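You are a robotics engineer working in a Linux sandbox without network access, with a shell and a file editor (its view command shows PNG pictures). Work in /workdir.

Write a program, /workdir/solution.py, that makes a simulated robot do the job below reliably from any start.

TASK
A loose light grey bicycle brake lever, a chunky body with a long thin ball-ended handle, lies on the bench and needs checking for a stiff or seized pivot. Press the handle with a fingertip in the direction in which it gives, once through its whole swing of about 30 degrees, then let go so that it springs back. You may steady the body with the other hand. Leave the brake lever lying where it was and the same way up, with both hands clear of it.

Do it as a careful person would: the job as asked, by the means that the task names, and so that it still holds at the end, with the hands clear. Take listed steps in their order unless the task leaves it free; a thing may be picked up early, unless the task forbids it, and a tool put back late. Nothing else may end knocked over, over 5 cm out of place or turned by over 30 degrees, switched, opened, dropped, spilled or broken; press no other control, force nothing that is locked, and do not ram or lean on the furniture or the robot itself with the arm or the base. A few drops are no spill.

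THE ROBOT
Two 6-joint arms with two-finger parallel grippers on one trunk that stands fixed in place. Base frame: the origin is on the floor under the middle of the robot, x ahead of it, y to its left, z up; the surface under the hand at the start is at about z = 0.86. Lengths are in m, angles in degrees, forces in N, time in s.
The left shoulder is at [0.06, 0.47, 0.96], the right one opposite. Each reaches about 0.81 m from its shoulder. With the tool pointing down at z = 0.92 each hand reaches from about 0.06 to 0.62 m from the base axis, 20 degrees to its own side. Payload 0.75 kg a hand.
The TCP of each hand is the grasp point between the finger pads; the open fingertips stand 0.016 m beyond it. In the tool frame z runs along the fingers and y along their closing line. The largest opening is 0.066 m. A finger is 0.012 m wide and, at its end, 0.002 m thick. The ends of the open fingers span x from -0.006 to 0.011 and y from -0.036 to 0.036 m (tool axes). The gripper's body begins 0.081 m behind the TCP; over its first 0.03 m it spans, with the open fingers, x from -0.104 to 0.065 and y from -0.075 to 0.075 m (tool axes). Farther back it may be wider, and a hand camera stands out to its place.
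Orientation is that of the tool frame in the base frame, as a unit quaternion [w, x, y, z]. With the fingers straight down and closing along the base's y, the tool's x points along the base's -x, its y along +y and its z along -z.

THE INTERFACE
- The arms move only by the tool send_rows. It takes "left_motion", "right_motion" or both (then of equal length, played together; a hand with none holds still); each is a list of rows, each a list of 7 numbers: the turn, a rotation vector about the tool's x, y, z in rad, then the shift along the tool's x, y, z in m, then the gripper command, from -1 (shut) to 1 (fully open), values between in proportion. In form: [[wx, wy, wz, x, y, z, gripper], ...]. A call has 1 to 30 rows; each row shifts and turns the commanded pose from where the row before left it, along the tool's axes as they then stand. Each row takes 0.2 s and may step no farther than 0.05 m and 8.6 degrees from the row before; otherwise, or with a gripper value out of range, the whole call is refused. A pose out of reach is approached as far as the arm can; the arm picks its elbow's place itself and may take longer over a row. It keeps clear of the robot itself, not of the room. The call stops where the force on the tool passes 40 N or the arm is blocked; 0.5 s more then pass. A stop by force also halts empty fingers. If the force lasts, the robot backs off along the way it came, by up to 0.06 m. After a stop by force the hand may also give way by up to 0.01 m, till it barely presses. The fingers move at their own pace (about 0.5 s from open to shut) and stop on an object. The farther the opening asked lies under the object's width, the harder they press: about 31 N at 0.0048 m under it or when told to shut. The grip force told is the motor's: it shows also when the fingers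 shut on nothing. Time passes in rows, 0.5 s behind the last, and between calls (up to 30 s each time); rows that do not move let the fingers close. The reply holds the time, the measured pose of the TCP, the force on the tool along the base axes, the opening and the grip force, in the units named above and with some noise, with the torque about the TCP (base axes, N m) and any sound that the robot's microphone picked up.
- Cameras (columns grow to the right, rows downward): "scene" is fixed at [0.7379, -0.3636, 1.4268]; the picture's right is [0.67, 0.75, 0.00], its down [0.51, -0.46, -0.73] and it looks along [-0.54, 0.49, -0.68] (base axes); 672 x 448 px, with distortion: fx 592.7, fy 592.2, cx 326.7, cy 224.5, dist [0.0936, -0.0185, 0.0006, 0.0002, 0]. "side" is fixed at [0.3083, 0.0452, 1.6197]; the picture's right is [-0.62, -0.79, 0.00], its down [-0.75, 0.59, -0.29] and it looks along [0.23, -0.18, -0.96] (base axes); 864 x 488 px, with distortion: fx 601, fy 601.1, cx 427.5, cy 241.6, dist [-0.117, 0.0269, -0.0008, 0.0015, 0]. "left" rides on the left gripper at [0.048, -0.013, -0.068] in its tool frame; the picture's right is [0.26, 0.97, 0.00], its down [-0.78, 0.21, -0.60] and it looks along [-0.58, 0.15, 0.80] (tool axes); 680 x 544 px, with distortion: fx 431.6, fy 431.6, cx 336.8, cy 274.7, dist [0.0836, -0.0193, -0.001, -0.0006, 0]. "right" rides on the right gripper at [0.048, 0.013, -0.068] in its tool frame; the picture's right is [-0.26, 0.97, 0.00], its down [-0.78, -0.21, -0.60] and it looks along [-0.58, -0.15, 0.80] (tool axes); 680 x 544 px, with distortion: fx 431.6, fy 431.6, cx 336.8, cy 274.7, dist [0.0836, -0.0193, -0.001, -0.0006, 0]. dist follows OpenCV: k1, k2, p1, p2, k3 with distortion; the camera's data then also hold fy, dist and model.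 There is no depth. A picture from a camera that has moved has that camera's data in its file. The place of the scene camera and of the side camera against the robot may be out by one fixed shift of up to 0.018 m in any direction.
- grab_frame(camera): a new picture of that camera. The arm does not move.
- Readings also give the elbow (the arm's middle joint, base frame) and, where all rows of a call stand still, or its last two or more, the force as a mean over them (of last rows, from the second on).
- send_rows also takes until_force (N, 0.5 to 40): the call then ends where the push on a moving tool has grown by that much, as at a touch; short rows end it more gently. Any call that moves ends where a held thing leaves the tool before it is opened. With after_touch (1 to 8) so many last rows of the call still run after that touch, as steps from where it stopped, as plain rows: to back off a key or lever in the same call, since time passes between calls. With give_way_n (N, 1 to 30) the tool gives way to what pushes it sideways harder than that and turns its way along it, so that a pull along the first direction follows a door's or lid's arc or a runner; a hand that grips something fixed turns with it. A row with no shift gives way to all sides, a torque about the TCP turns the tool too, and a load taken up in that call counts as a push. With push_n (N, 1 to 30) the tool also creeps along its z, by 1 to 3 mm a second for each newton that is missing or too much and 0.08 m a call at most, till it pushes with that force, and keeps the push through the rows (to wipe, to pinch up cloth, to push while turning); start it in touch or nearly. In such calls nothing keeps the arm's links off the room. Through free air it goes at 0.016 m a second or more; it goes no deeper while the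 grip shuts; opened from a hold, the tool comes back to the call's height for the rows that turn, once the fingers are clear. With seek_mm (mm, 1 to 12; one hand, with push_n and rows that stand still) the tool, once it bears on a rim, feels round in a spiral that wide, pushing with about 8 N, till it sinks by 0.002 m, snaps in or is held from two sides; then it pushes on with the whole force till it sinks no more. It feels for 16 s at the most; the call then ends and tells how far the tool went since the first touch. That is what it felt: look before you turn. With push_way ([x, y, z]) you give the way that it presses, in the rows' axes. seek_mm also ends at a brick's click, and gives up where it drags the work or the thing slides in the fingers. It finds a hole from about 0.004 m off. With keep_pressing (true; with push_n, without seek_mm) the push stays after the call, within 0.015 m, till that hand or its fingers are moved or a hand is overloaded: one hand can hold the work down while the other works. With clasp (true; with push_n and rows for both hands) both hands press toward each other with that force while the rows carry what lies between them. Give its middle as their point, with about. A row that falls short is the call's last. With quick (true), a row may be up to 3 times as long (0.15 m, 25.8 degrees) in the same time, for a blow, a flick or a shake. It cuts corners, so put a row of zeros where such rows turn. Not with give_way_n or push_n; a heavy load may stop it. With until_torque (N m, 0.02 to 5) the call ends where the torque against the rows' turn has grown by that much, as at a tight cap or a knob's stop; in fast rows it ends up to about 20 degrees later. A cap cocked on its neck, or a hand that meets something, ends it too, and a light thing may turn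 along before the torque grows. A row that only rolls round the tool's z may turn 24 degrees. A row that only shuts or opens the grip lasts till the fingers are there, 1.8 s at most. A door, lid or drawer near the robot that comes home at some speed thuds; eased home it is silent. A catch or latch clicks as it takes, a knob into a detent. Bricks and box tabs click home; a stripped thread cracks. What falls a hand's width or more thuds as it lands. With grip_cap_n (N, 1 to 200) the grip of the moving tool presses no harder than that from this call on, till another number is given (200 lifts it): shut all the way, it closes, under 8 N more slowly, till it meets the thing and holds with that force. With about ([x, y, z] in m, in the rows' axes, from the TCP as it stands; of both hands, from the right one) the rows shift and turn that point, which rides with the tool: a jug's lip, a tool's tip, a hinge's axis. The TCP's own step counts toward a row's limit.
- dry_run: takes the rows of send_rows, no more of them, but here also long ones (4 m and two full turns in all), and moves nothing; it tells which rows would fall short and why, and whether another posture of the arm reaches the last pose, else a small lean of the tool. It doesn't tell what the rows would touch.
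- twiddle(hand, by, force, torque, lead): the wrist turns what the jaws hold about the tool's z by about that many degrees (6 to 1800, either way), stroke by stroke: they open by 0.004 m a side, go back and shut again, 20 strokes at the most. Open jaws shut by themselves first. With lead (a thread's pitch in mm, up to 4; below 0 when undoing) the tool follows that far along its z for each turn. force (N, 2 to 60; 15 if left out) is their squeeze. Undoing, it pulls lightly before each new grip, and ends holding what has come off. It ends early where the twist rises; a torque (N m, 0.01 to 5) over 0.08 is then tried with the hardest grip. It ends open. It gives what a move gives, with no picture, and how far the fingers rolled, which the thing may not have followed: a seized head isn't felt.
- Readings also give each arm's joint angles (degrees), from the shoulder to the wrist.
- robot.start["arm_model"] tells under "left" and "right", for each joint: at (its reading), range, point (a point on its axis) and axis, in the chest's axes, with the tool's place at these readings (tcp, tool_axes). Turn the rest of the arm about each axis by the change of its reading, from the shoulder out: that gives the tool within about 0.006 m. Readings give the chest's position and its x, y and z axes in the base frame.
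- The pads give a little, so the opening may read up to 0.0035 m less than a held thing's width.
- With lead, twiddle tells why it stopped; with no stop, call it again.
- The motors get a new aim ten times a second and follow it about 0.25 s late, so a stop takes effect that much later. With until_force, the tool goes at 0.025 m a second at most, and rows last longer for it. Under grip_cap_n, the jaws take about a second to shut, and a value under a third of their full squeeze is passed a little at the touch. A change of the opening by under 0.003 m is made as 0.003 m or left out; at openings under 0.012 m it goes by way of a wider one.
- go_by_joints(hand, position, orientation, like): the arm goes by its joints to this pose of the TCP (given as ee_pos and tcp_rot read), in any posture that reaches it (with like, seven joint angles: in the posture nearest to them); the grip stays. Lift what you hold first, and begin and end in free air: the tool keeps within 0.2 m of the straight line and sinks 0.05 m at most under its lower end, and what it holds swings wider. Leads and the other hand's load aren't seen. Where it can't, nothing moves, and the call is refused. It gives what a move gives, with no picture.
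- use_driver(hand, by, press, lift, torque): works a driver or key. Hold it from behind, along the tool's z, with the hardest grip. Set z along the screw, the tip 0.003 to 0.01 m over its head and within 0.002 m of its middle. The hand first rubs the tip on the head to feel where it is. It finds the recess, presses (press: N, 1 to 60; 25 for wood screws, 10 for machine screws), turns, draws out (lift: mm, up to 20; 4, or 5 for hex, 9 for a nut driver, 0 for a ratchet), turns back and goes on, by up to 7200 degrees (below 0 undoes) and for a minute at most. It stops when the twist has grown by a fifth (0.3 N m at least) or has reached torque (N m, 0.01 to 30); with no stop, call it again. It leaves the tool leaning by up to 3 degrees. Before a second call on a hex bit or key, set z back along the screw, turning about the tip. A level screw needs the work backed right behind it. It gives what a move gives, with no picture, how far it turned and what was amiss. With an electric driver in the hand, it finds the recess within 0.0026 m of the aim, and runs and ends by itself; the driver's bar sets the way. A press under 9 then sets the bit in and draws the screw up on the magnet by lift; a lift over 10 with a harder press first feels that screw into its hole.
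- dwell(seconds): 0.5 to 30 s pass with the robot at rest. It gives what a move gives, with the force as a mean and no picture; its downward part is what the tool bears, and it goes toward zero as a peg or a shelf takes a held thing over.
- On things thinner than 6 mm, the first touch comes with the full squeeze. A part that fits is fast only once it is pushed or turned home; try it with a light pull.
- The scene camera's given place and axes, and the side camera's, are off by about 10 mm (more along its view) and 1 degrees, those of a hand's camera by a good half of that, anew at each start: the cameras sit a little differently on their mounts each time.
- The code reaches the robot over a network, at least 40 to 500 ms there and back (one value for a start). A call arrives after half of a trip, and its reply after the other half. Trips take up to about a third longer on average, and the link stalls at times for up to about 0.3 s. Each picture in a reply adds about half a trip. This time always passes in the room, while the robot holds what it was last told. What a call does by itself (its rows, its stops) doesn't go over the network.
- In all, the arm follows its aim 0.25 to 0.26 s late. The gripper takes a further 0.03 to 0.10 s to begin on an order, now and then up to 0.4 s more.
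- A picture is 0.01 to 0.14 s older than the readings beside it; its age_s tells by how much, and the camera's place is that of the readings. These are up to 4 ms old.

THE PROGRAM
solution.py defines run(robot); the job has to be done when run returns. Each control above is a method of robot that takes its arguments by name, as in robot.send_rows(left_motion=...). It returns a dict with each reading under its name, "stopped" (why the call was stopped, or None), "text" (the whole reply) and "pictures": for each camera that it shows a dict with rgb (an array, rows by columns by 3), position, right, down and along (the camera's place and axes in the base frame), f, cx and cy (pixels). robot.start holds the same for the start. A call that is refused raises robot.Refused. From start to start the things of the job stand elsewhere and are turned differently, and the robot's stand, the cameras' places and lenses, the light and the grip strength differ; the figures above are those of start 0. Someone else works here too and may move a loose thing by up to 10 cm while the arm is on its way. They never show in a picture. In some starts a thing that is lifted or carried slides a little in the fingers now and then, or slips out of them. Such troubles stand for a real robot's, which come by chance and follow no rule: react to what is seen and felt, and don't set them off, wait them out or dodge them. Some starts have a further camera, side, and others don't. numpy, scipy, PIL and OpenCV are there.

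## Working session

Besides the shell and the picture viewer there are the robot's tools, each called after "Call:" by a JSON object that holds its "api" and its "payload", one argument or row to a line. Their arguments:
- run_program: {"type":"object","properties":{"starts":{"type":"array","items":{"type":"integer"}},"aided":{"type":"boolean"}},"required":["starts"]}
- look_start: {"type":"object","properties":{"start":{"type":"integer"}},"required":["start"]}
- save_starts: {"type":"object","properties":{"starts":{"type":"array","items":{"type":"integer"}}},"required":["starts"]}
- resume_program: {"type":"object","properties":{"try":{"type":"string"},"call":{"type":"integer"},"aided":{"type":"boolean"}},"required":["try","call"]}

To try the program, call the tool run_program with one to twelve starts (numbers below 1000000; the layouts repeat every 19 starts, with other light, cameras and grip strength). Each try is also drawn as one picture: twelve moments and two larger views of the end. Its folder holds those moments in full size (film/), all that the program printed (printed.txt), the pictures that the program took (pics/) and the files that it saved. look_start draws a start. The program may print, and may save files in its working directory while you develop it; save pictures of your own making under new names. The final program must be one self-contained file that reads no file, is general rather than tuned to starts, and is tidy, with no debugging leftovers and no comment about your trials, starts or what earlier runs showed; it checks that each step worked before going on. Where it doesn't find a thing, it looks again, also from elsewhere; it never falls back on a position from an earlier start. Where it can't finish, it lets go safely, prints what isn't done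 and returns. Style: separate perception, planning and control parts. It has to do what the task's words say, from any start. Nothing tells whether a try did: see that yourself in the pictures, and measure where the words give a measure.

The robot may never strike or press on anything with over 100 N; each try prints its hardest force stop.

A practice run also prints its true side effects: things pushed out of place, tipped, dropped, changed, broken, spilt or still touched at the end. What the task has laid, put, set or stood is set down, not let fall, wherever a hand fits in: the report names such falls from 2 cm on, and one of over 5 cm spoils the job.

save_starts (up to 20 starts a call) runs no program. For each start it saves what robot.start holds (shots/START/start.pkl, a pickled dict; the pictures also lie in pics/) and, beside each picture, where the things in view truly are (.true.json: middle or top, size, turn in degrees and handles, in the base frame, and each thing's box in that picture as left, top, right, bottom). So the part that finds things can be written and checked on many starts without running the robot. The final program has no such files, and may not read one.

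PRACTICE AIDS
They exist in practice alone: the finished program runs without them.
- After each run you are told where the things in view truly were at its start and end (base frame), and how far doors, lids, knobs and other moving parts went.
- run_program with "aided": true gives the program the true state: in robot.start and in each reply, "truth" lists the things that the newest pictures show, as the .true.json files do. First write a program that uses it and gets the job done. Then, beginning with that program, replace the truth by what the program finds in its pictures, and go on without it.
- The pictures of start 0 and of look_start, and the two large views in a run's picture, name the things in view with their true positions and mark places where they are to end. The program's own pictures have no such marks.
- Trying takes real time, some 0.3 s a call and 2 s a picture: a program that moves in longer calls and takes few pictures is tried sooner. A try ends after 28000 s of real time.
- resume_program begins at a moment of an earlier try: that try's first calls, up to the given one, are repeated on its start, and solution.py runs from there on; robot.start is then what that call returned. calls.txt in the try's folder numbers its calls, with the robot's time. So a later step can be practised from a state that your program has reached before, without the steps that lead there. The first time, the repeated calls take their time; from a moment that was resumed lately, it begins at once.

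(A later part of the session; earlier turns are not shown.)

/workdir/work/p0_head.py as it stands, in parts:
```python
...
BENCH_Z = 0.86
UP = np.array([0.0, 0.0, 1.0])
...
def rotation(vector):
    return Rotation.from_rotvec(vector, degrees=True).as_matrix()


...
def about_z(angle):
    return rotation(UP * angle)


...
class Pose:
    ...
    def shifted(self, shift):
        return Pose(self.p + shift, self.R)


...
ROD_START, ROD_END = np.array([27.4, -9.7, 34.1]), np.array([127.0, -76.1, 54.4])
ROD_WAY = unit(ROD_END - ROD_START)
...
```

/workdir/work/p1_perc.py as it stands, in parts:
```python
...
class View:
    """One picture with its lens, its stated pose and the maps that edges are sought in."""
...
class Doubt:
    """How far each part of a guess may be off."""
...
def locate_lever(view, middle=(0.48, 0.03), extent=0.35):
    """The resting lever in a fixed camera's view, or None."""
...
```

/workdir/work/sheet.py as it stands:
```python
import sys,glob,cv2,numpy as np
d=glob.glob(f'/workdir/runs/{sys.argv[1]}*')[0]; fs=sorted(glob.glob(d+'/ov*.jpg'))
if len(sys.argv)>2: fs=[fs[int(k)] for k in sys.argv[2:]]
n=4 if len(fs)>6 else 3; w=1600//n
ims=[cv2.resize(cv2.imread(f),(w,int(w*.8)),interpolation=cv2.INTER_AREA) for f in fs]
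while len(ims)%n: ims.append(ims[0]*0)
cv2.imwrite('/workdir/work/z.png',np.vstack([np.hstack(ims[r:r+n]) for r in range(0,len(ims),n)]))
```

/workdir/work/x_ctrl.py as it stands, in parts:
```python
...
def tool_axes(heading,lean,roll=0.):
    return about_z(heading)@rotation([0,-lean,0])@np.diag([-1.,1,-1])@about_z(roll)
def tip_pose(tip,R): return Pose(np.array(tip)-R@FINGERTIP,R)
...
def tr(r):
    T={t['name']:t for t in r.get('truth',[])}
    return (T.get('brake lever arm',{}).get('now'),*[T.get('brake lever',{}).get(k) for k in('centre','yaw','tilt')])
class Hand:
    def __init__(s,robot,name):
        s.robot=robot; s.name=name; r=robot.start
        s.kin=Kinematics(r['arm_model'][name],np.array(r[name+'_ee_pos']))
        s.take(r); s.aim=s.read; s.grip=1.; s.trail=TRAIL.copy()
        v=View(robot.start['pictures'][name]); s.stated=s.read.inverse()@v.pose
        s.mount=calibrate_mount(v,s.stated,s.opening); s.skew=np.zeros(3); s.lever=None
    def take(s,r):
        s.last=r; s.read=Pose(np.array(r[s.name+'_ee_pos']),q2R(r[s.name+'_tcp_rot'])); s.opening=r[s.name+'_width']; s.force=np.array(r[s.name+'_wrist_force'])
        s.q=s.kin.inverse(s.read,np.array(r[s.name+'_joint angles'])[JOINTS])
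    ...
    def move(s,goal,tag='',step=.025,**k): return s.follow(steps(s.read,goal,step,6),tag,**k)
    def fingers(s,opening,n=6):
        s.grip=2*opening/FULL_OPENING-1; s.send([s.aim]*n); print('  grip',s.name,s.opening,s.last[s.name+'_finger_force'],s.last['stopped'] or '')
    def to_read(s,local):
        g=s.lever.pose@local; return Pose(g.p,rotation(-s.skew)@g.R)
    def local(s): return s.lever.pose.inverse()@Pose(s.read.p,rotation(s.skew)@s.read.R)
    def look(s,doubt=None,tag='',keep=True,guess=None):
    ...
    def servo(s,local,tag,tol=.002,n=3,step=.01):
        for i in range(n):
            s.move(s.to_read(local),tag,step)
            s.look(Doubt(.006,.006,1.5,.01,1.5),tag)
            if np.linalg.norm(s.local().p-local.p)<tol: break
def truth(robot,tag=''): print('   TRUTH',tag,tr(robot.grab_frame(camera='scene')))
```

```bash
cd /workdir/work; head -42 ../runs/007_start4/printed.txt | cut -c1-200; python sheet.py 007 0 1 2 3 4 5 6 7 8 9 10 11
```

```text
t7.2 l  err [-2.8  2.8  6.2] [-1.1 -0.5 -0.1] lag [ 0.2  0.1 -0.2  0.1  0.4  0.1] wd 0.360 F [  5. -11.   6.] w 66.0  
t9.6 r view err [ 1.9  0.1 -2.3] [-0.1 -0.2  0.3] lag [-0.3 -0.3  0.5  0.3  0.2 -0.6] wd 0.527 F [-12. -17.  -5.] w 66.0  
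     look0 r  [378.5 -17.1 857.5] yaw 4.1 sw 0.0+-0.0 skew [1.7 3.6 0.7] q 0.96 0.87 n345 tip [ -7.1  -5.8 150.6] T (-0.0, [0.38, 0.0, 0.882], -90.0, 0)
t12.6 r park err [-0.3 -1.2 -0.8] [-0.1  0.4  0.1] lag [ 0.   1.8 -0.6  0.1  0.6  0. ] wd 0.506 F [19. 14.  5.] w 66.0  
t16.7 l view err [0.7 0.9 2.2] [-0.  -0.5  0.1] lag [-0.1 -0.9  0.7 -0.2 -0.   0.3] wd 0.528 F [-6. 21. -6.] w 66.0  
     look1 l  [384.8 -11.8 852. ] yaw 4.2 sw 0.0+-0.0 skew [-1.2 -1.4  0.6] q 0.96 1.00 n320 tip [-36.2  11.  137.6] T (-0.0, [0.38, 0.0, 0.882], -90.0, 0)
t20.8 l above err [-0.1 -0.4 -0.7] [-0.1 -0.1  0.2] lag [-0.  -0.8 -0.2 -0.4  0.2  0.3] wd 0.503 F [0. 0. 4.] w 66.0  
     look2 l above [388.   -6.5 854.1] yaw 4.5 sw 0.0+-0.0 skew [-1.2 -0.8 -0.1] q 0.93 1.00 n186 tip [-47.7  14.2  49.1] T (-0.0, [0.38, 0.0, 0.882], -90.0, 0)
t22.0 l above err [ 0.1  0.3 -6.1] [ 0.7  0.2 -0.3] lag [ 0.1  1.4 -0.2 -0.2 -0.1 -0.1] wd 0.501 F [  6. -19.  -2.] w 66.0  
     look3 l above [388.6  -6.7 854.6] yaw 4.5 sw 0.0+-0.0 skew [-1.3 -1.  -0.1] q 0.97 1.00 n205 tip [-44.4  20.2  45.4] T (-0.0, [0.38, 0.0, 0.882], -90.0, 0)
t23.8 l near err [-0.1 -1.7 -1.1] [ 0.  -0.1  0.1] lag [ 0.3 -0.4 -0.6 -0.3  0.4  0.2] wd 0.498 F [ 0. -5.  5.] w 66.0  
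     look4 l near [390.5  -5.3 855.6] yaw 4.4 sw 0.0+-0.0 skew [-0.7 -1.3 -0.2] q 0.83 1.00 n210 tip [-38.3  16.7  13. ] T (-0.0, [0.38, 0.0, 0.882], -90.0, 0)
t25.0 l down err [-0.6  1.3 -2.6] [-0.   0.1 -0.1] lag [ 0.2  1.3  0.1 -0.4 -0.2  0.4] wd 0.491 F [  7. -20.  -1.] w 66.0  
     look5 l down [390.9  -5.7 855. ] yaw 4.3 sw 0.0+-0.0 skew [ 0.9 -1.2 -0.1] q 0.82 1.00 n226 tip [-34.9  21.6   4.9] T (-0.0, [0.38, 0.0, 0.882], -90.0, 0)
t26.2 l down err [ 0.5  0.1 -0.7] [0.3 0.2 0.2] lag [ 0.2  1.5 -0.3  0.1  0.2  0.1] wd 0.490 F [  7. -20.  -4.] w 66.0  
     look6 l down [390.8  -5.6 855.1] yaw 4.4 sw 0.0+-0.0 skew [ 1.6 -1.5 -0.1] q 0.81 1.00 n227 tip [-33.3  19.9   6.2] T (-0.0, [0.38, 0.0, 0.882], -90.0, 0)
  grip left 0.0375 28.7 
     look7 l held [391.5  -4.8 856.3] yaw 4.2 sw 0.0+-0.0 skew [ 0.5 -2.1 -0.1] q 0.78 1.00 n173 tip [-33.9  19.3   5.2] T (-0.0, [0.38, 0.001, 0.882], -91.0, 0)
  grip right 0.04 0.0 
t33.5 r above err [-0.1  2.3  0.6] [ 0.2 -0.1 -0.2] lag [-0.1 -0.1  0.1  0.2  0.6 -0.2] wd 0.528 F [-16. -16.  -1.] w 40.0  
     look8 r above [377.3 -23.  858.4] yaw 3.7 sw 0.0+-0.0 skew [1.9 3.5 0.4] q 0.00 0.86 n256 tip [ 88.1 -40.8  78.3] T (-0.0, [0.381, 0.001, 0.882], -90.0, 0)
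t34.7 r above err [-0.2  3.4 -3.2] [-0.2  0.1 -0.2] lag [ 0.4  2.4 -1.2 -0.2  0.6  0.7] wd 0.525 F [19. 18.  1.] w 40.0  
     look9 r above [377.1 -23.2 858.7] yaw 3.8 sw 0.0+-0.0 skew [1.5 3.1 0.4] q 0.00 0.86 n253 tip [ 86.5 -46.1  75.1] T (-0.0, [0.381, 0.001, 0.883], -90.0, 0)
t36.7 r down err [-1.3 -2.9  1.1] [-0.3  0.1  0.2] lag [ 0.3 -0.6 -0.7 -0.4  0.8  0.5] wd 0.507 F [3. 4. 7.] w 40.0  
     look10 r down [376.6 -22.7 859.3] yaw 3.7 sw 0.0+-0.0 skew [2.  3.  0.5] q 0.00 0.79 n328 tip [ 85.  -52.8  29.2] T (-0.0, [0.381, 0.001, 0.883], -90.0, 0)
t38.0 r down err [-2.  -0.2 -3.8] [-0.2  0.3 -0.3] lag [ 0.  -0.5  0.5  0.1 -0.2  0.3] wd 0.509 F [-16. -16.  -3.] w 40.0  
     look11 r down [376.2 -22.1 860.1] yaw 3.6 sw 0.0+-0.0 skew [2.5 4.  0.6] q 0.00 0.81 n344 tip [ 84.3 -49.7  24.2] T (-0.0, [0.381, 0.001, 0.883], -90.0, 0)
t39.2 r down err [3.1 1.1 5.6] [ 0.6 -0.6  0.1] lag [-0.1  2.2  0.   0.3  0.7 -0.1] wd 0.510 F [ 0. -1. -8.] w 40.0  
     look12 r down [376.7 -22.5 859.7] yaw 3.8 sw 0.0+-0.0 skew [1.8 2.5 0.4] q 0.00 0.82 n338 tip [ 89.1 -48.6  34.6] T (-0.0, [0.381, 0.001, 0.883], -90.0, 0)
t41.1 r push5 err [0.2 1.4 1.9] [ 0.  -0.3  0.2] lag [ 0.   2.2 -0.9  0.   0.8 -0. ] wd 0.501 F [18. 16. -1.] w 40.0  
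     look13 l swing [391.7  -4.  857.4] yaw 4.2 sw 1.6+-1.4 skew [ 0.1 -2.  -0.2] q 0.79 1.00 n175 tip [-34.1  18.5   4.1] T (-0.0, [0.381, 0.002, 0.883], -90.0, 0)
     look14 r swing [376.4 -21.8 860. ] yaw 3.8 sw -0.0+-0.9 skew [1.9 2.9 0.4] q 0.00 0.79 n306 tip [ 85.  -55.5  36.2] T (-0.0, [0.381, 0.002, 0.883], -90.0, 0)
t43.3 r push10 err [0.5 0.9 1.8] [ 0.3 -0.4  0.2] lag [ 0.1  2.  -0.8  0.   0.4 -0.2] wd 0.491 F [17. 18. -2.] w 40.3  
     look15 l swing [390.6  -5.  858. ] yaw 3.6 sw 2.1+-1.4 skew [-0.7 -2.8  0.1] q 0.79 1.00 n175 tip [-33.   18.9   3.8] T (-0.0, [0.38, 0.0, 0.883], -91.0, 1)
     look16 r swing [375.6 -22.5 857.3] yaw 3.8 sw 1.1+-0.9 skew [1.9 2.  0.2] q 0.00 0.95 n274 tip [ 81.1 -62.5  38.8] T (-0.0, [0.38, 0.0, 0.883], -91.0, 1)
t45.5 r push15 err [-0.2  1.2  1.7] [ 0.5  0.1 -0.1] lag [ 0.   1.9 -0.9  0.5  0.3 -0.3] wd 0.483 F [17. 17. -0.] w 40.3  
     look17 l swing [389.   -7.2 858.8] yaw 1.7 sw 1.1+-1.0 skew [-1.2 -3.5  0.9] q 0.76 1.00 n172 tip [-31.8  20.    3.1] T (-0.0, [0.378, -0.003, 0.883], -94.0, 2)
     look18 r swing [375.8 -22.2 857.5] yaw 3.8 sw -1.4+-1.7 skew [1.9 2.  0.2] q 0.00 0.01 n2 tip [ 74.4 -69.1  38.6] T (-0.0, [0.378, -0.003, 0.883], -94.0, 2)
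t47.6 r push20 err [-0.1  0.3  1. ] [ 0.  -0.2  0.4] lag [ 0.1  1.7 -0.8  0.4  0.1 -0.6] wd 0.474 F [17. 17. -1.] w 40.3  
     look19 l swing [388.4  -9.6 859.8] yaw -0.7 sw 1.3+-0.8 skew [-3.3 -3.6  1.8] q 0.74 1.00 n177 tip [-32.1  20.9   2.2] T (-0.0, [0.378, -0.006, 0.884], -98.0, 3)
     look20 r swing [376.  -21.7 857.8] yaw 3.8 sw -0.0+-1.7 skew [1.8 2.  0.3] q 0.00 0.03 n6 tip [ 67.8 -76.7  37.5] T (-0.0, [0.378, -0.006, 0.884], -98.0, 3)
t50.0 r push25 err [ 1.1 -0.8  0.6] [-0.3  0.1 -0.5] lag [ 0.   1.9 -1.3  0.1  0.5 -0.1] wd 0.469 F [16. 16. -1.] w 40.6  
```

View /workdir/work/z.png

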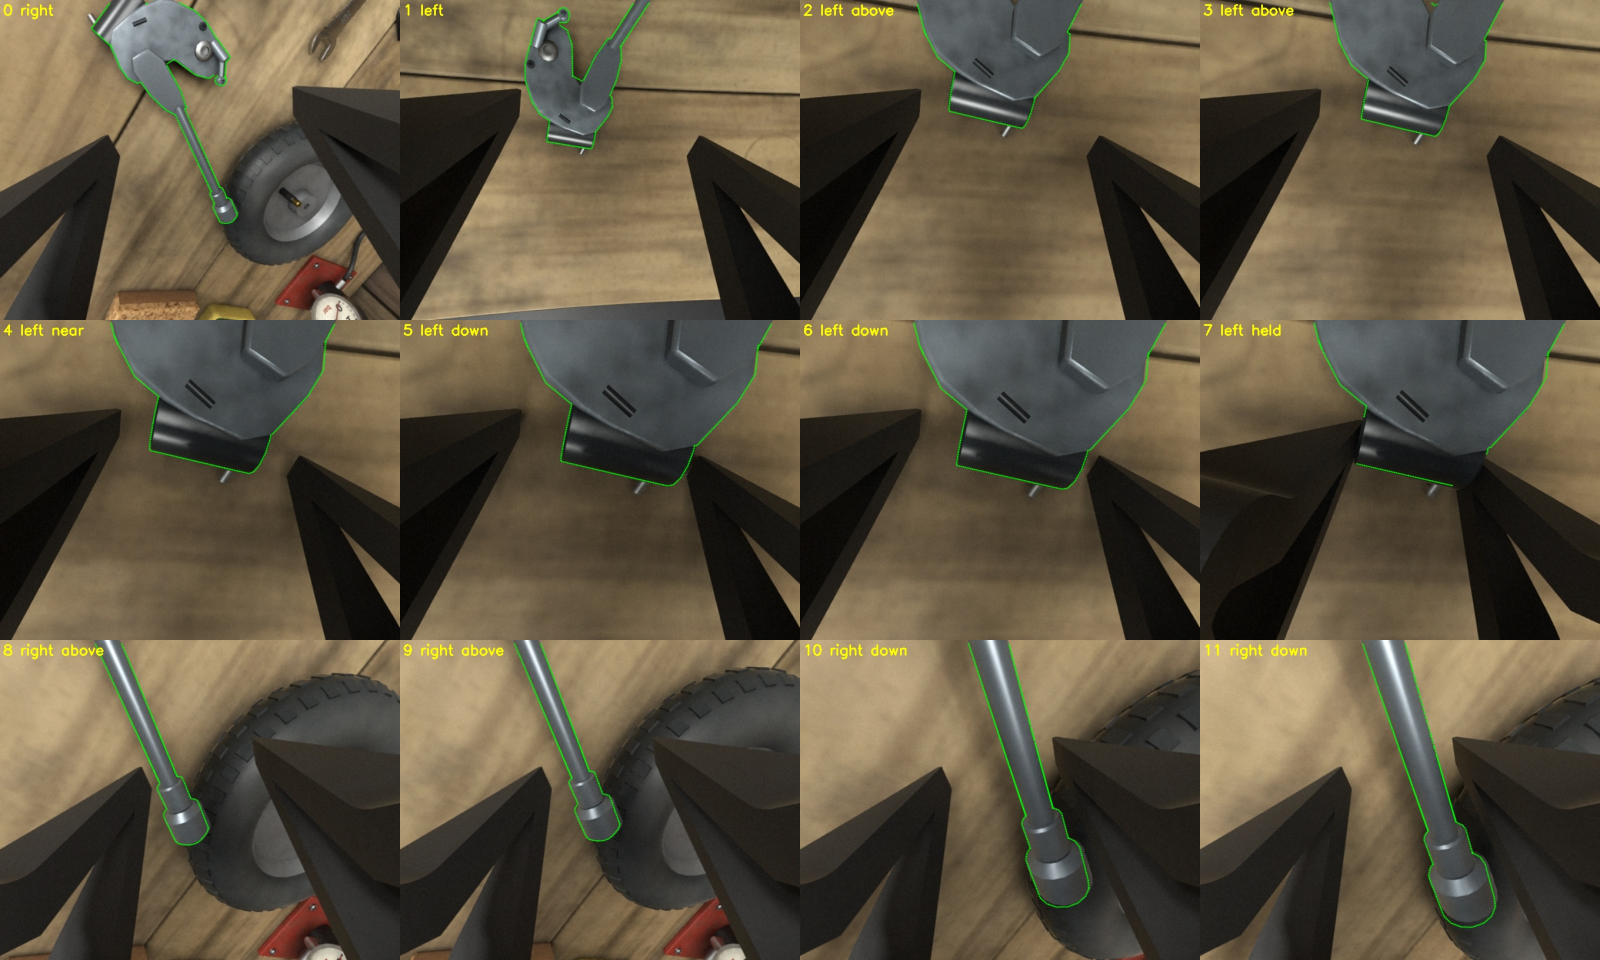

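```bash
cd /workdir/work; sed -n 42,62p ../runs/007_start4/printed.txt | cut -c1-200; python sheet.py 007 13 15 17 19 21 23 25 27 16 20 24 28
```

```text
t50.0 r push25 err [ 1.1 -0.8  0.6] [-0.3  0.1 -0.5] lag [ 0.   1.9 -1.3  0.1  0.5 -0.1] wd 0.469 F [16. 16. -1.] w 40.6  
     look21 l swing [388.1 -12.2 859.9] yaw -3.6 sw 1.6+-0.7 skew [-4.8 -3.8  2.8] q 0.75 1.00 n179 tip [-32.9  21.9   2.2] T (-0.0, [0.379, -0.009, 0.884], -102.0, 3)
     look22 r swing [376.1 -21.3 858. ] yaw 3.8 sw 0.9+-1.8 skew [1.8 2.  0.3] q 0.00 0.02 n4 tip [ 61.9 -83.9  36.9] T (-0.0, [0.379, -0.009, 0.884], -102.0, 3)
t52.1 r push30 err [ 1.2 -3.2  0.1] [-0.2 -0.   0. ] lag [-0.3  1.7 -1.   0.1  0.1 -0.5] wd 0.460 F [17. 15. -2.] w 40.6  
     look23 l swing [387.5 -14.5 860.4] yaw -7.2 sw 1.7+-0.8 skew [-5.7 -4.4  3.9] q 0.86 1.00 n190 tip [-33.7  22.3   1.8] T (-0.0, [0.379, -0.012, 0.883], -106.0, 3)
     look24 r swing [376.1 -20.5 858.4] yaw 3.8 sw 2.4+-1.1 skew [1.6 1.9 0.4] q 0.00 0.08 n13 tip [ 54.5 -92.1  36. ] T (-0.0, [0.379, -0.012, 0.883], -106.0, 3)
t54.4 r push35 err [1.1 0.5 0.5] [ 0.3 -0.5  0.2] lag [-0.3  1.6 -0.8 -0.2 -0.2 -0.3] wd 0.454 F [15. 14. -3.] w 40.6  
     look25 l swing [387.2 -15.8 861.3] yaw -9.6 sw 2.0+-0.9 skew [-6.3 -5.   4.7] q 0.85 1.00 n183 tip [-34.5  22.2   1.1] T (-0.0, [0.38, -0.014, 0.883], -109.0, 3)
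     look26 r swing [377.  -19.2 861.2] yaw 3.8 sw 2.8+-1.0 skew [1.3 2.1 0.7] q 0.00 0.13 n16 tip [ 45.9 -93.8  33.6] T (-0.0, [0.38, -0.014, 0.883], -109.0, 3)
t56.5 r push40 err [-0.2  0.3  0.7] [-0.1  0.1 -0.1] lag [-0.3  1.6 -1.  -0.2  0.1 -0.2] wd 0.452 F [14. 12. -1.] w 40.3  
     look27 l swing [387.  -17.1 862.2] yaw -13.1 sw 2.9+-1.0 skew [-7.3 -4.2  5.7] q 0.84 1.00 n177 tip [-36.   21.4  -0. ] T (-0.0, [0.38, -0.018, 0.883], -114.0, 4)
     look28 r swing [377.  -19.4 862.4] yaw 3.8 sw 4.3+-1.1 skew [1.2 2.3 0.8] q 0.00 0.19 n12 tip [ 36.2 -97.5  32.5] T (-0.0, [0.381, -0.018, 0.883], -114.0, 4)
t58.6 r push45 err [ 0.9  2.6 -2.9] [0.  0.5 1.6] lag [ 0. -0.  0. -0.  0.  0.] wd 0.449 F [3. 4. 2.] w 40.0 stopped in row 3 (left hand): the held thing left the tool; the commanded pose is now the m
     look29 l swing [385.  -16.5 861.9] yaw -13.3 sw 2.9+-6.0 skew [-7.3 -4.2  5.9] q 0.06 0.00 n11 tip [-34.   21.2   0.3] T (-0.0, [0.415, -0.029, 0.882], -154.0, 0)
     look30 r swing [377.  -19.4 862.4] yaw 3.8 sw 2.9+-6.0 skew [1.2 2.3 0.8] q 0.00 0.00 n0 tip [ 28.8 -98.   28.8] T (-0.0, [0.415, -0.029, 0.882], -154.0, 0)
t60.9 r push50 err [-2.  -0.9 -2. ] [0.1 0.6 0.4] lag [-0.4  1.4 -0.4  0.5 -0.4 -1. ] wd 0.443 F [12. 14. -4.] w 40.0  
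     look31 l swing [383.6 -16.3 862.8] yaw -14.2 sw 2.9+-6.0 skew [-7.4 -4.2  6.2] q 0.06 0.00 n11 tip [-33.   20.8  -0.6] T (-0.0, [0.415, -0.029, 0.882], -154.0, 0)
     look32 r swing [377.  -19.4 862.4] yaw 3.8 sw 2.9+-6.0 skew [1.2 2.3 0.8] q 0.00 0.00 n0 tip [  17.2 -103.4   29.7] T (-0.0, [0.415, -0.029, 0.882], -154.0, 0)
t62.9 r push55 err [-0.9  1.2  0.8] [ 0.1 -0.6 -0.2] lag [ 0.   1.3  0.7 -0.2 -0.5  0. ] wd 0.443 F [-1. -2. -9.] w 40.0  
     look33 l swing [384.  -16.2 862.6] yaw -14.3 sw 2.9+-6.0 skew [-7.4 -4.2  6.1] q 0.07 0.00 n13 tip [-33.4  20.6  -0.4] T (-0.0, [0.415, -0.029, 0.882], -154.0, 0)
     look34 r swing [377.  -19.4 862.4] yaw 3.8 sw 2.9+-6.0 skew [1.2 2.3 0.8] q 0.00 0.00 n0 tip [  10.1 -102.9   32.7] T (-0.0, [0.415, -0.029, 0.882], -154.0, 0)
```

View /workdir/work/z.png

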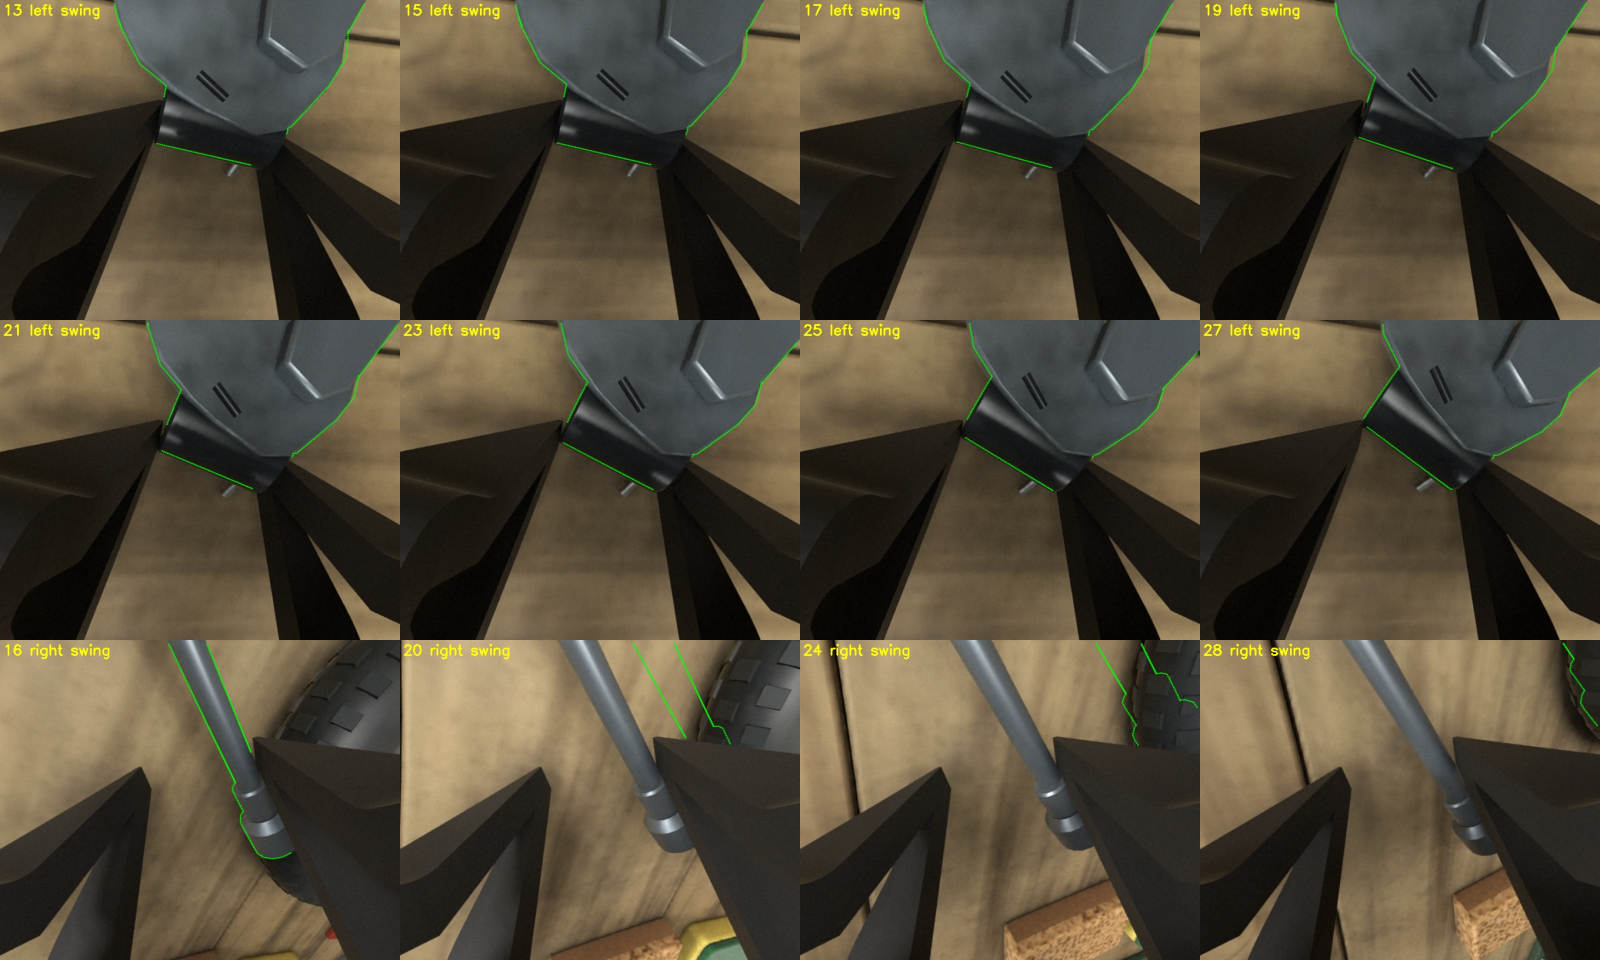

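```bash
cd /workdir/work; cat > x5.py <<'E'
def run(robot):
    L,R=Hand(robot,'left'),Hand(robot,'right')
    lever=locate_lever(View(robot.start['pictures']['scene'])).lever; lever=replace(lever,place=np.array([*lever.place[:2],BENCH_Z]))
    L.lever=R.lever=lever
    n=np.array([.555,.832,0]); c=(ROD_START+78*ROD_WAY)/1e3
    L.move(Pose(np.array([.3,.25,1.05]),tool_axes(-9,30,90)))
    axr=tool_axes(56,22,90)
    R.move(R.to_read(tip_pose([0.0,0.0,0.15],axr)),'view'); R.look()
    R.move(R.to_read(tip_pose([0.07,-0.14,0.15],axr)),'park')
    axl=tool_axes(0,10,180); g=np.array([.0255,.0355,.019])
    L.move(L.to_read(tip_pose(g+[-0.01,0,0.10],tool_axes(-20,30,160))),'view'); L.look()
    L.fingers(.043,2)
    L.servo(tip_pose(g+[0.005,0,0.03],axl),'above',n=3,tol=.0015)
    L.servo(tip_pose(g+[0.003,0,0.0],axl),'down',n=2)
    L.fingers(0,8); L.look(Doubt(.006,.006,3,.01,1.5),'held')
    R.fingers(.04,2)
    far=lambda tip,R_:tip_pose(tip-R_[:,1]*np.sign(R_[:,1]@n)*0.02,R_)
    tip=c+n*0.016-[0,0,0.014]
    R.servo(far(tip+[0,0,0.05],axr),'above',n=1)
    R.servo(far(tip,axr),'down',n=2)
    base=R.lever.pose; P0=R.local(); sk=R.skew
    def at(a):
        G=base@Pose(np.zeros(3),about_z(-a))@P0; return Pose(G.p,rotation(-sk)@G.R)
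    for a in range(5,66,5):
        if not R.move(at(a),'push%d'%a,step=.003,slack=3): break
        print('       left F',R.last['left_wrist_force'],R.last['left_moment'],R.last['left_width'],R.last['left_finger_force']); L.take(R.last)
        g=L.look(Doubt(.003,.003,3,6,1),'swing')
        T=tr(robot.grab_frame(camera='left'))
        if T[0]>29.5 or T[2]<-90-35: break
    for b in range(a-10,-6,-10):
        R.move(at(max(b,0)),'back',step=.003,slack=3); g=L.look(Doubt(.003,.003,4,10,1),'swing')
    R.move(R.read.shifted(UP*0.08),'up')
    L.fingers(.043)
    L.move(L.read.shifted(UP*0.1),'up'); truth(robot)
E
cat p0_head.py p1_perc.py x_ctrl.py x5.py > ../solution.py
```

```text
(no output)
```

Call:
{"api": "run_program", "payload": {
  "starts": [4],
  "aided": true
}}

```text
start 4: the program ran to its end; ended at 91 s after 81 calls; force stops 1, the hardest at 40 N; side effects: none; picture: runs/008_start4/film.png
truly, at the start (base frame, m): brake lever arm middle [0.449, -0.058, 0.903], turned to -0.0 degrees (shut 0.0, open 30.0); brake lever middle [0.38, 0.0, 0.882], turned -90.0 degrees; spanner middle [0.53, 0.17, 0.864], turned -96.0 degrees; hex key middle [0.61, 0.21, 0.862], turned -110.0 degrees; scooter wheel middle [0.61, -0.05, 0.885], turned 180.0 degrees; hub nut middle [0.67, 0.095, 0.944], turned 180.0 degrees; nut middle [0.59, 0.27, 0.864], turned -140.0 degrees; sanding block middle [0.54, -0.28, 0.875], turned -170.0 degrees; wheel hub middle [0.67, 0.095, 0.909], turned 180.0 degrees; nut middle [0.59, 0.305, 0.864], turned -160.0 degrees; nut middle [0.59, 0.34, 0.864], turned 180.0 degrees; cross screwdriver middle [0.51, 0.41, 0.875], turned -85.0 degrees; right bench drawer middle [0.424, -0.3, 0.723], slid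 to 0.0 (shut 0.0, open 0.34); grease tin middle [0.67, 0.31, 0.874], turned 180.0 degrees
truly, at the end (base frame, m): brake lever arm middle [0.453, -0.069, 0.903], turned to -0.0 degrees (shut 0.0, open 30.0); brake lever middle [0.386, -0.008, 0.882], turned -92.0 degrees; scooter wheel middle [0.61, -0.05, 0.885], turned -180.0 degrees; sanding block middle [0.54, -0.28, 0.875], turned -170.0 degrees; hub nut middle [0.67, 0.095, 0.944], turned 180.0 degrees; wheel hub middle [0.67, 0.095, 0.909], turned 180.0 degrees; spanner middle [0.53, 0.17, 0.864], turned -96.0 degrees; sponge middle [0.68, -0.29, 0.876]; hex key middle [0.61, 0.21, 0.862], turned -110.0 degrees; cross screwdriver middle [0.51, 0.41, 0.875], turned -85.0 degrees; gauge needle middle [0.795, -0.171, 0.93], turned to -0.0 degrees (shut 0.0, open 240.0); right bench drawer middle [0.424, -0.3, 0.723], slid to 0.0 (shut 0.0, open 0.34); pump chuck middle [0.806, 0.07, 0.875], turned -180.0 degrees; nut middle [0.59, 0.27, 0.864], turned -140.0 degrees; nut middle [0.59, 0.305, 0.864], turned -160.0 degrees; nut middle [0.59, 0.34, 0.864], turned 180.0 degrees
truly, parts that move: brake lever arm turns from 0 (shut) to 30 (open) degrees: -0 at the start, -0 to -0 on the way, -0 at the end; right bench drawer slides from 0 (shut) to 340 (open) mm: 0 at the start, 0 to 0 on the way, 0 at the end; gauge needle turns from 0 (shut) to 240 (open) degrees: -0 at the start, -0 to -0 on the way, -0 at the end
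6  -0.4] q 0.38 0.39 n69 tip [38.7 34.  20.8] T (-0.0, [0.384, -0.007, 0.896], -89.0, 27)
t70.8 r back err [-0.1 -2.  -0.8] [0.1 0.2 0. ] lag [-0.  -0.7  0.7  0.1  0.1  0.1] wd 0.450 F [-5. -6.  2.] w 40.0  
     look24 l swing [397.5 -20.2 869.6] yaw 11.8 sw 4.2+-1.3 skew [ -2.  -20.8  -0.4] q 0.35 0.39 n69 tip [38.9 34.4 21.2] T (-0.0, [0.384, -0.007, 0.896], -89.0, 27)
t73.2 r back err [-0.5 -0.4  0. ] [-0.3  0.2  0. ] lag [-0.  -0.7  0.5  0.3  0.5 -0.2] wd 0.460 F [-13. -13.   0.] w 40.0  
     look25 l swing [397.4 -20.5 869.2] yaw 11.9 sw 4.2+-1.3 skew [ -1.7 -20.8  -0.5] q 0.42 0.39 n73 tip [39.2 34.7 21.6] T (-0.0, [0.384, -0.007, 0.896], -89.0, 27)
t75.7 r back err [-1.9 -1.1  0.6] [-0.4 -0.3  0.8] lag [ 0.1 -1.2  1.2 -0.   0.2 -0.8] wd 0.470 F [-16. -17.   2.] w 40.0  
     look26 l swing [397.6 -19.7 869.6] yaw 11.6 sw 3.4+-1.0 skew [ -1.5 -20.8  -0.5] q 0.33 0.41 n67 tip [38.6 34.3 21.2] T (-0.0, [0.385, -0.007, 0.896], -89.0, 27)
t78.1 r back err [ 2.2 -2.4  0.1] [-0.2  0.   0. ] lag [-0.3 -1.1  1.   0.1 -0.1 -1.3] wd 0.489 F [-20. -23.  -0.] w 40.0  
     look27 l swing [398.4 -16.6 872. ] yaw 9.7 sw 1.7+-1.2 skew [ -1.3 -21.8  -0.3] q 0.30 0.40 n63 tip [36.4 32.6 19. ] T (-0.0, [0.387, -0.004, 0.898], -89.0, 31)
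t80.5 r back err [ 3.  -4.5 -1. ] [-0.7 -0.2  0.3] lag [-0.7 -1.   1.  -0.3  0.3 -1.9] wd 0.507 F [-22. -28.  -0.] w 40.0  
     look28 l swing [400.4 -15.9 869.9] yaw 9.0 sw 3.6+-2.1 skew [ -1.2 -21.9  -0.4] q 0.23 0.36 n50 tip [33.9 32.7 21. ] T (0.0, [0.39, 0.0, 0.9], -89.0, 36)
t82.6 r back err [ 4.4 -6.1 -0.1] [-1.  -0.5  0.5] lag [-0.  0. -0.  0.  0. -0.] wd 0.517 F [4. 1. 5.] w 40.0 stopped in row 6 (right hand): the force on the tool passed its limit at 40 N (the readings are from after the stop) (hand on the other arm); the commanded pose is now the measured one ['stopped in row 6 (right hand): the force on the tool passed its limit at 40 N (the readings are from after the stop) (hand on the other arm); the commanded pose is now the measured one']
     look29 l swing [402.9 -13.5 865.6] yaw 8.9 sw 10.1+-1.2 skew [ -1.7 -21.7  -0.4] q 0.29 0.46 n61 tip [30.9 30.6 25.3] T (-0.0, [0.392, 0.004, 0.9], -91.0, 37)
t84.4 r up err [0.7 0.9 2.5] [ 0.7 -0.8 -0.7] lag [ 0.1  1.   1.7 -0.2 -1.   0.6] wd 0.543 F [ -1.  -2. -10.] w 40.0  
  grip left 0.0422 0.0 
t91.1 l up err [-219.5  260.9 -127.3] [-6.1 -3.3  0.8] lag [-0.4 -3.5 -1.4 -0.5 -1.6  0.8] wd 0.244 F [ 16. -15.  18.] w 41.2  
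   TRUTH  (-0.0, [0.386, -0.008, 0.882], -92.0, 0)
```

```bash
cd /workdir/work; sed -n 4,52p ../runs/008_start4/printed.txt | cut -c1-185; python sheet.py 008 2 4 5 6 7 10 12 13 14 15 16 18
```

```text
t12.2 r park err [ 0.7 -0.4 -1. ] [ 0.2  0.1 -0. ] lag [ 0.   1.8 -0.6  0.1  0.4  0. ] wd 0.498 F [17. 12.  3.] w 66.0  
t15.9 l view err [0.1 0.  1.4] [-0.1 -0.3 -0. ] lag [-0.1 -0.8  0.6 -0.4 -0.1  0.3] wd 0.517 F [-8. 19. -5.] w 66.0  
     look1 l  [388.9  -7.9 853.4] yaw 3.9 sw 0.0+-0.0 skew [ 2.3 -3.3  0.8] q 0.94 0.96 n375 tip [ -0.4  20.1 127.7] T (-0.0, [0.38, 0.0, 0.882], -90.0, 0)
  grip left 0.0431 0.1 
t20.9 l above err [ 0.1 -1.5 -0.9] [ 0.1  0.2 -0.2] lag [ 0.3 -0.2 -0.3 -0.2  0.4  0. ] wd 0.566 F [-17.  22.  -5.] w 43.1  
     look2 l above [388.2 -15.9 856.9] yaw 3.1 sw 0.0+-0.0 skew [ 1.  -3.9  1.4] q 0.81 0.85 n321 tip [31.3 42.1 44.6] T (-0.0, [0.38, 0.0, 0.882], -90.0, 0)
t22.1 l above err [1.5 1.  0.6] [-0.5 -0.3  0.4] lag [-0.2 -0.8  0.7  0.3 -0.5  0.3] wd 0.575 F [-17.  23.  -6.] w 43.1  
     look3 l above [388.6 -15.7 857.2] yaw 3.3 sw 0.0+-0.0 skew [ 0.9 -3.7  1.2] q 0.79 0.56 n296 tip [31.8 36.  49.3] T (-0.0, [0.38, 0.0, 0.882], -90.0, 0)
t23.9 l down err [ 5.1 -0.5 10.9] [-1.2 -1.3  0.4] lag [-0.5 -1.8 -0.2 -0.1 -0.4  0.1] wd 0.568 F [-4.  9. 10.] w 42.8  
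     look4 l down [393.3 -18.5 859. ] yaw 3.3 sw 0.0+-0.0 skew [ -3.3 -10.    1.2] q 0.78 0.53 n296 tip [30.7 36.5 29.3] T (-0.0, [0.383, -0.002, 0.885], -90.0, 7)
t25.4 l down err [ 3.2 -1.  12.1] [-1.  -0.6  0.3] lag [ 0.  -1.7 -1.4 -0.1  0.6  0.3] wd 0.599 F [-15.  19.   8.] w 42.8  
     look5 l down [394.3 -20.  859.2] yaw 2.5 sw 0.0+-0.0 skew [ -3.9 -11.2   1.9] q 0.80 0.48 n296 tip [30.7 36.  31.1] T (-0.0, [0.383, -0.002, 0.885], -91.0, 9)
  grip left 0.0149 29.3 
     look6 l held [396.  -26.4 858.3] yaw 4.7 sw 0.0+-0.0 skew [ -5.8 -15.6   1.1] q 0.50 0.40 n117 tip [33.3 42.3 32.5] T (-0.0, [0.381, -0.008, 0.888], -89.0, 17)
  grip right 0.04 0.0 
t37.3 r above err [-2.7 -0.1  0.7] [ 0.2  0.2 -0.1] lag [-0.2 -0.5  0.7  0.5  0.2 -0.3] wd 0.525 F [-15. -14.  -3.] w 40.0  
     look7 r above [383.1 -15.5 862.3] yaw 4.0 sw 0.0+-0.0 skew [1.7 3.7 0.8] q 0.00 0.04 n11 tip [ 82.7 -55.8  71.5] T (-0.0, [0.381, -0.009, 0.888], -89.0, 17)
t39.3 r down err [ 1.3  6.  25.2] [ 2.  -1.6  0.2] lag [ 0.2 -2.4 -1.7  0.9  0.7 -0.1] wd 0.520 F [ 1.  2. 22.] w 40.0  
     look8 r down [383.5 -16.9 863.8] yaw 3.5 sw 0.0+-0.0 skew [1.6 3.7 1.3] q 0.00 0.03 n12 tip [ 92.1 -45.8  49.5] T (-0.0, [0.385, -0.004, 0.894], -90.0, 24)
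t40.9 r down err [ 0.8  7.4 19.1] [ 3.  -0.6 -1.8] lag [ 0.4 -3.  -2.1  1.7  0.1  1.5] wd 0.517 F [13. 14. 30.] w 40.0  
     look9 r down [385.9 -17.9 867.8] yaw 2.4 sw 0.0+-0.0 skew [1.4 3.8 2.3] q 0.00 0.06 n24 tip [ 89.9 -43.5  41.1] T (-0.0, [0.386, -0.003, 0.895], -90.0, 26)
t42.9 r push5 err [-2.  -1.8  4.8] [ 0.  -0.3  0.2] lag [-0.2  0.9 -0.9  0.7  0.1  0.3] wd 0.505 F [15. 14.  6.] w 40.0  
       left F [5.2, -2.9, 18.3] [0.85, -0.15, -0.22] 0.0096 28.9
     look10 l swing [397.7 -26.8 860.3] yaw 9.4 sw 3.9+-1.1 skew [ -5.1 -15.9   0.3] q 0.16 0.48 n65 tip [39.3 43.7 29.8] T (-0.0, [0.386, -0.004, 0.895], -90.0, 26)
t44.7 r push10 err [1.  0.6 4.4] [ 0.1 -0.3 -0. ] lag [-0.2  0.7 -1.4  0.4  0.5  0.4] wd 0.499 F [16. 14.  9.] w 40.0  
       left F [4.4, -2.6, 16.6] [1.02, 0.0, -0.16] 0.0096 29.1
     look11 l swing [397.7 -26.3 861.3] yaw 9.6 sw 3.3+-1.3 skew [ -4.8 -16.1   0.3] q 0.17 0.41 n57 tip [39.1 43.2 28.7] T (-0.0, [0.386, -0.004, 0.895], -90.0, 26)
t46.6 r push15 err [ 1.  -0.1  3.7] [ 0.6 -0.5 -0.4] lag [-0.2  0.2 -1.1  0.3 -0.   0.9] wd 0.487 F [16. 13.  8.] w 40.0  
       left F [3.8, -1.8, 16.9] [1.05, -0.23, -0.26] 0.0096 29.4
     look12 l swing [397.4 -27.9 859.4] yaw 10.0 sw 4.8+-1.1 skew [ -4.6 -16.2   0.1] q 0.13 0.57 n70 tip [39.8 44.2 30.6] T (-0.0, [0.386, -0.004, 0.895], -90.0, 27)
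t48.6 r push20 err [ 1.9 -6.  -5.9] [-1.1  0.3  0.5] lag [-0.8  0.5 -0.7  0.3  0.  -0.4] wd 0.478 F [10.  6.  1.] w 40.0  
       left F [3.1, 0.2, 17.3] [0.15, -0.21, -0.16] 0.0096 29.4
     look13 l swing [397.1 -27.6 859.9] yaw 10.3 sw 4.9+-1.0 skew [ -4.3 -16.9   0.1] q 0.16 0.52 n68 tip [40.2 43.8 30.2] T (-0.0, [0.385, -0.004, 0.896], -90.0, 27)
t50.6 r push25 err [ 3.3 -4.9 -7.3] [-0.6  0.6 -0.9] lag [-1.4  1.3 -0.7  0.1  0.2  0. ] wd 0.472 F [17.  8.  1.] w 40.0  
       left F [1.6, 1.2, 16.7] [-0.16, -0.4, -0.3] 0.0096 28.7
     look14 l swing [397.1 -27.6 859.9] yaw 10.3 sw 4.7+-1.0 skew [ -4.  -17.6   0. ] q 0.10 0.58 n70 tip [40.3 43.6 30.3] T (-0.0, [0.385, -0.005, 0.896], -90.0, 27)
t52.7 r push30 err [-2.6 -0.  -3.3] [-0.5  0.3  0.5] lag [-1.2  1.4 -0.4  0.1  0.  -0.2] wd 0.464 F [14.  6. -2.] w 40.0  
       left F [1.8, 1.5, 16.4] [-0.08, -0.14, -0.22] 0.0096 29.2
     look15 l swing [397.9 -25.3 860.6] yaw 11.5 sw 8.5+-1.1 skew [ -3.6 -18.   -0.2] q 0.17 0.48 n64 tip [39.8 40.7 29.7] T (-0.0, [0.385, -0.005, 0.896], -90.0, 27)
t54.5 r push35 err [-3.2  3.5 -0.1] [0.  0.2 0.4] lag [-0.7  1.5 -0.5  0.3  0.2 -0.4] wd 0.460 F [15. 12. -1.] w 40.0  
       left F [3.0, 0.9, 16.2] [0.08, -0.02, -0.18] 0.0093 29.1
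     look16 l swing [398.3 -24.2 861.5] yaw 11.8 sw 8.9+-1.3 skew [ -3.4 -18.   -0.2] q 0.24 0.39 n59 tip [39.3 39.5 28.7] T (-0.0, [0.385, -0.005, 0.896], -90.0, 27)
t56.3 r push40 err [-2.5  3.7 -1.3] [0.3 0.1 0.7] lag [-0.4  1.6 -0.5  0.8 -0.3 -0.9] wd 0.454 F [14. 14. -4.] w 40.0  
       left F [1.3, 1.4, 16.8] [0.33, 0.12, -0.15] 0.0093 28.8
     look17 l swing [398.4 -22.8 863. ] yaw 14.2 sw 11.9+-1.1 skew [ -3.5 -18.1  -0.4] q 0.28 0.45 n64 tip [40.4 36.2 27.3] T (-0.0, [0.385, -0.005, 0.896], -89.0, 27)
t58.2 r push45 err [0.3 0.3 0.5] [-0.  -0.2  0.2] lag [-0.3  1.6 -0.4  0.5 -0.4 -0.8] wd 0.451 F [12. 15. -4.] w 40.0  
       left F [0.9, 0.8, 16.0] [0.31, 0.07, -0.12] 0.0093 29.2
     look18 l swing [399.4 -21.8 864. ] yaw 14.5 sw 13.5+-1.1 skew [ -3.4 -18.9  -0.6] q 0.34 0.39 n62 tip [39.2 35.  26.5] T (-0.0, [0.385, -0.005, 0.896], -89.0, 27)
t60.2 r push50 err [ 0.1 -1.1  0.8] [-0.3  0.  -0.3] lag [-0.3  1.5 -0.6  0.5  0.1 -0.8] wd 0.449 F [10. 11. -3.] w 40.0  
```

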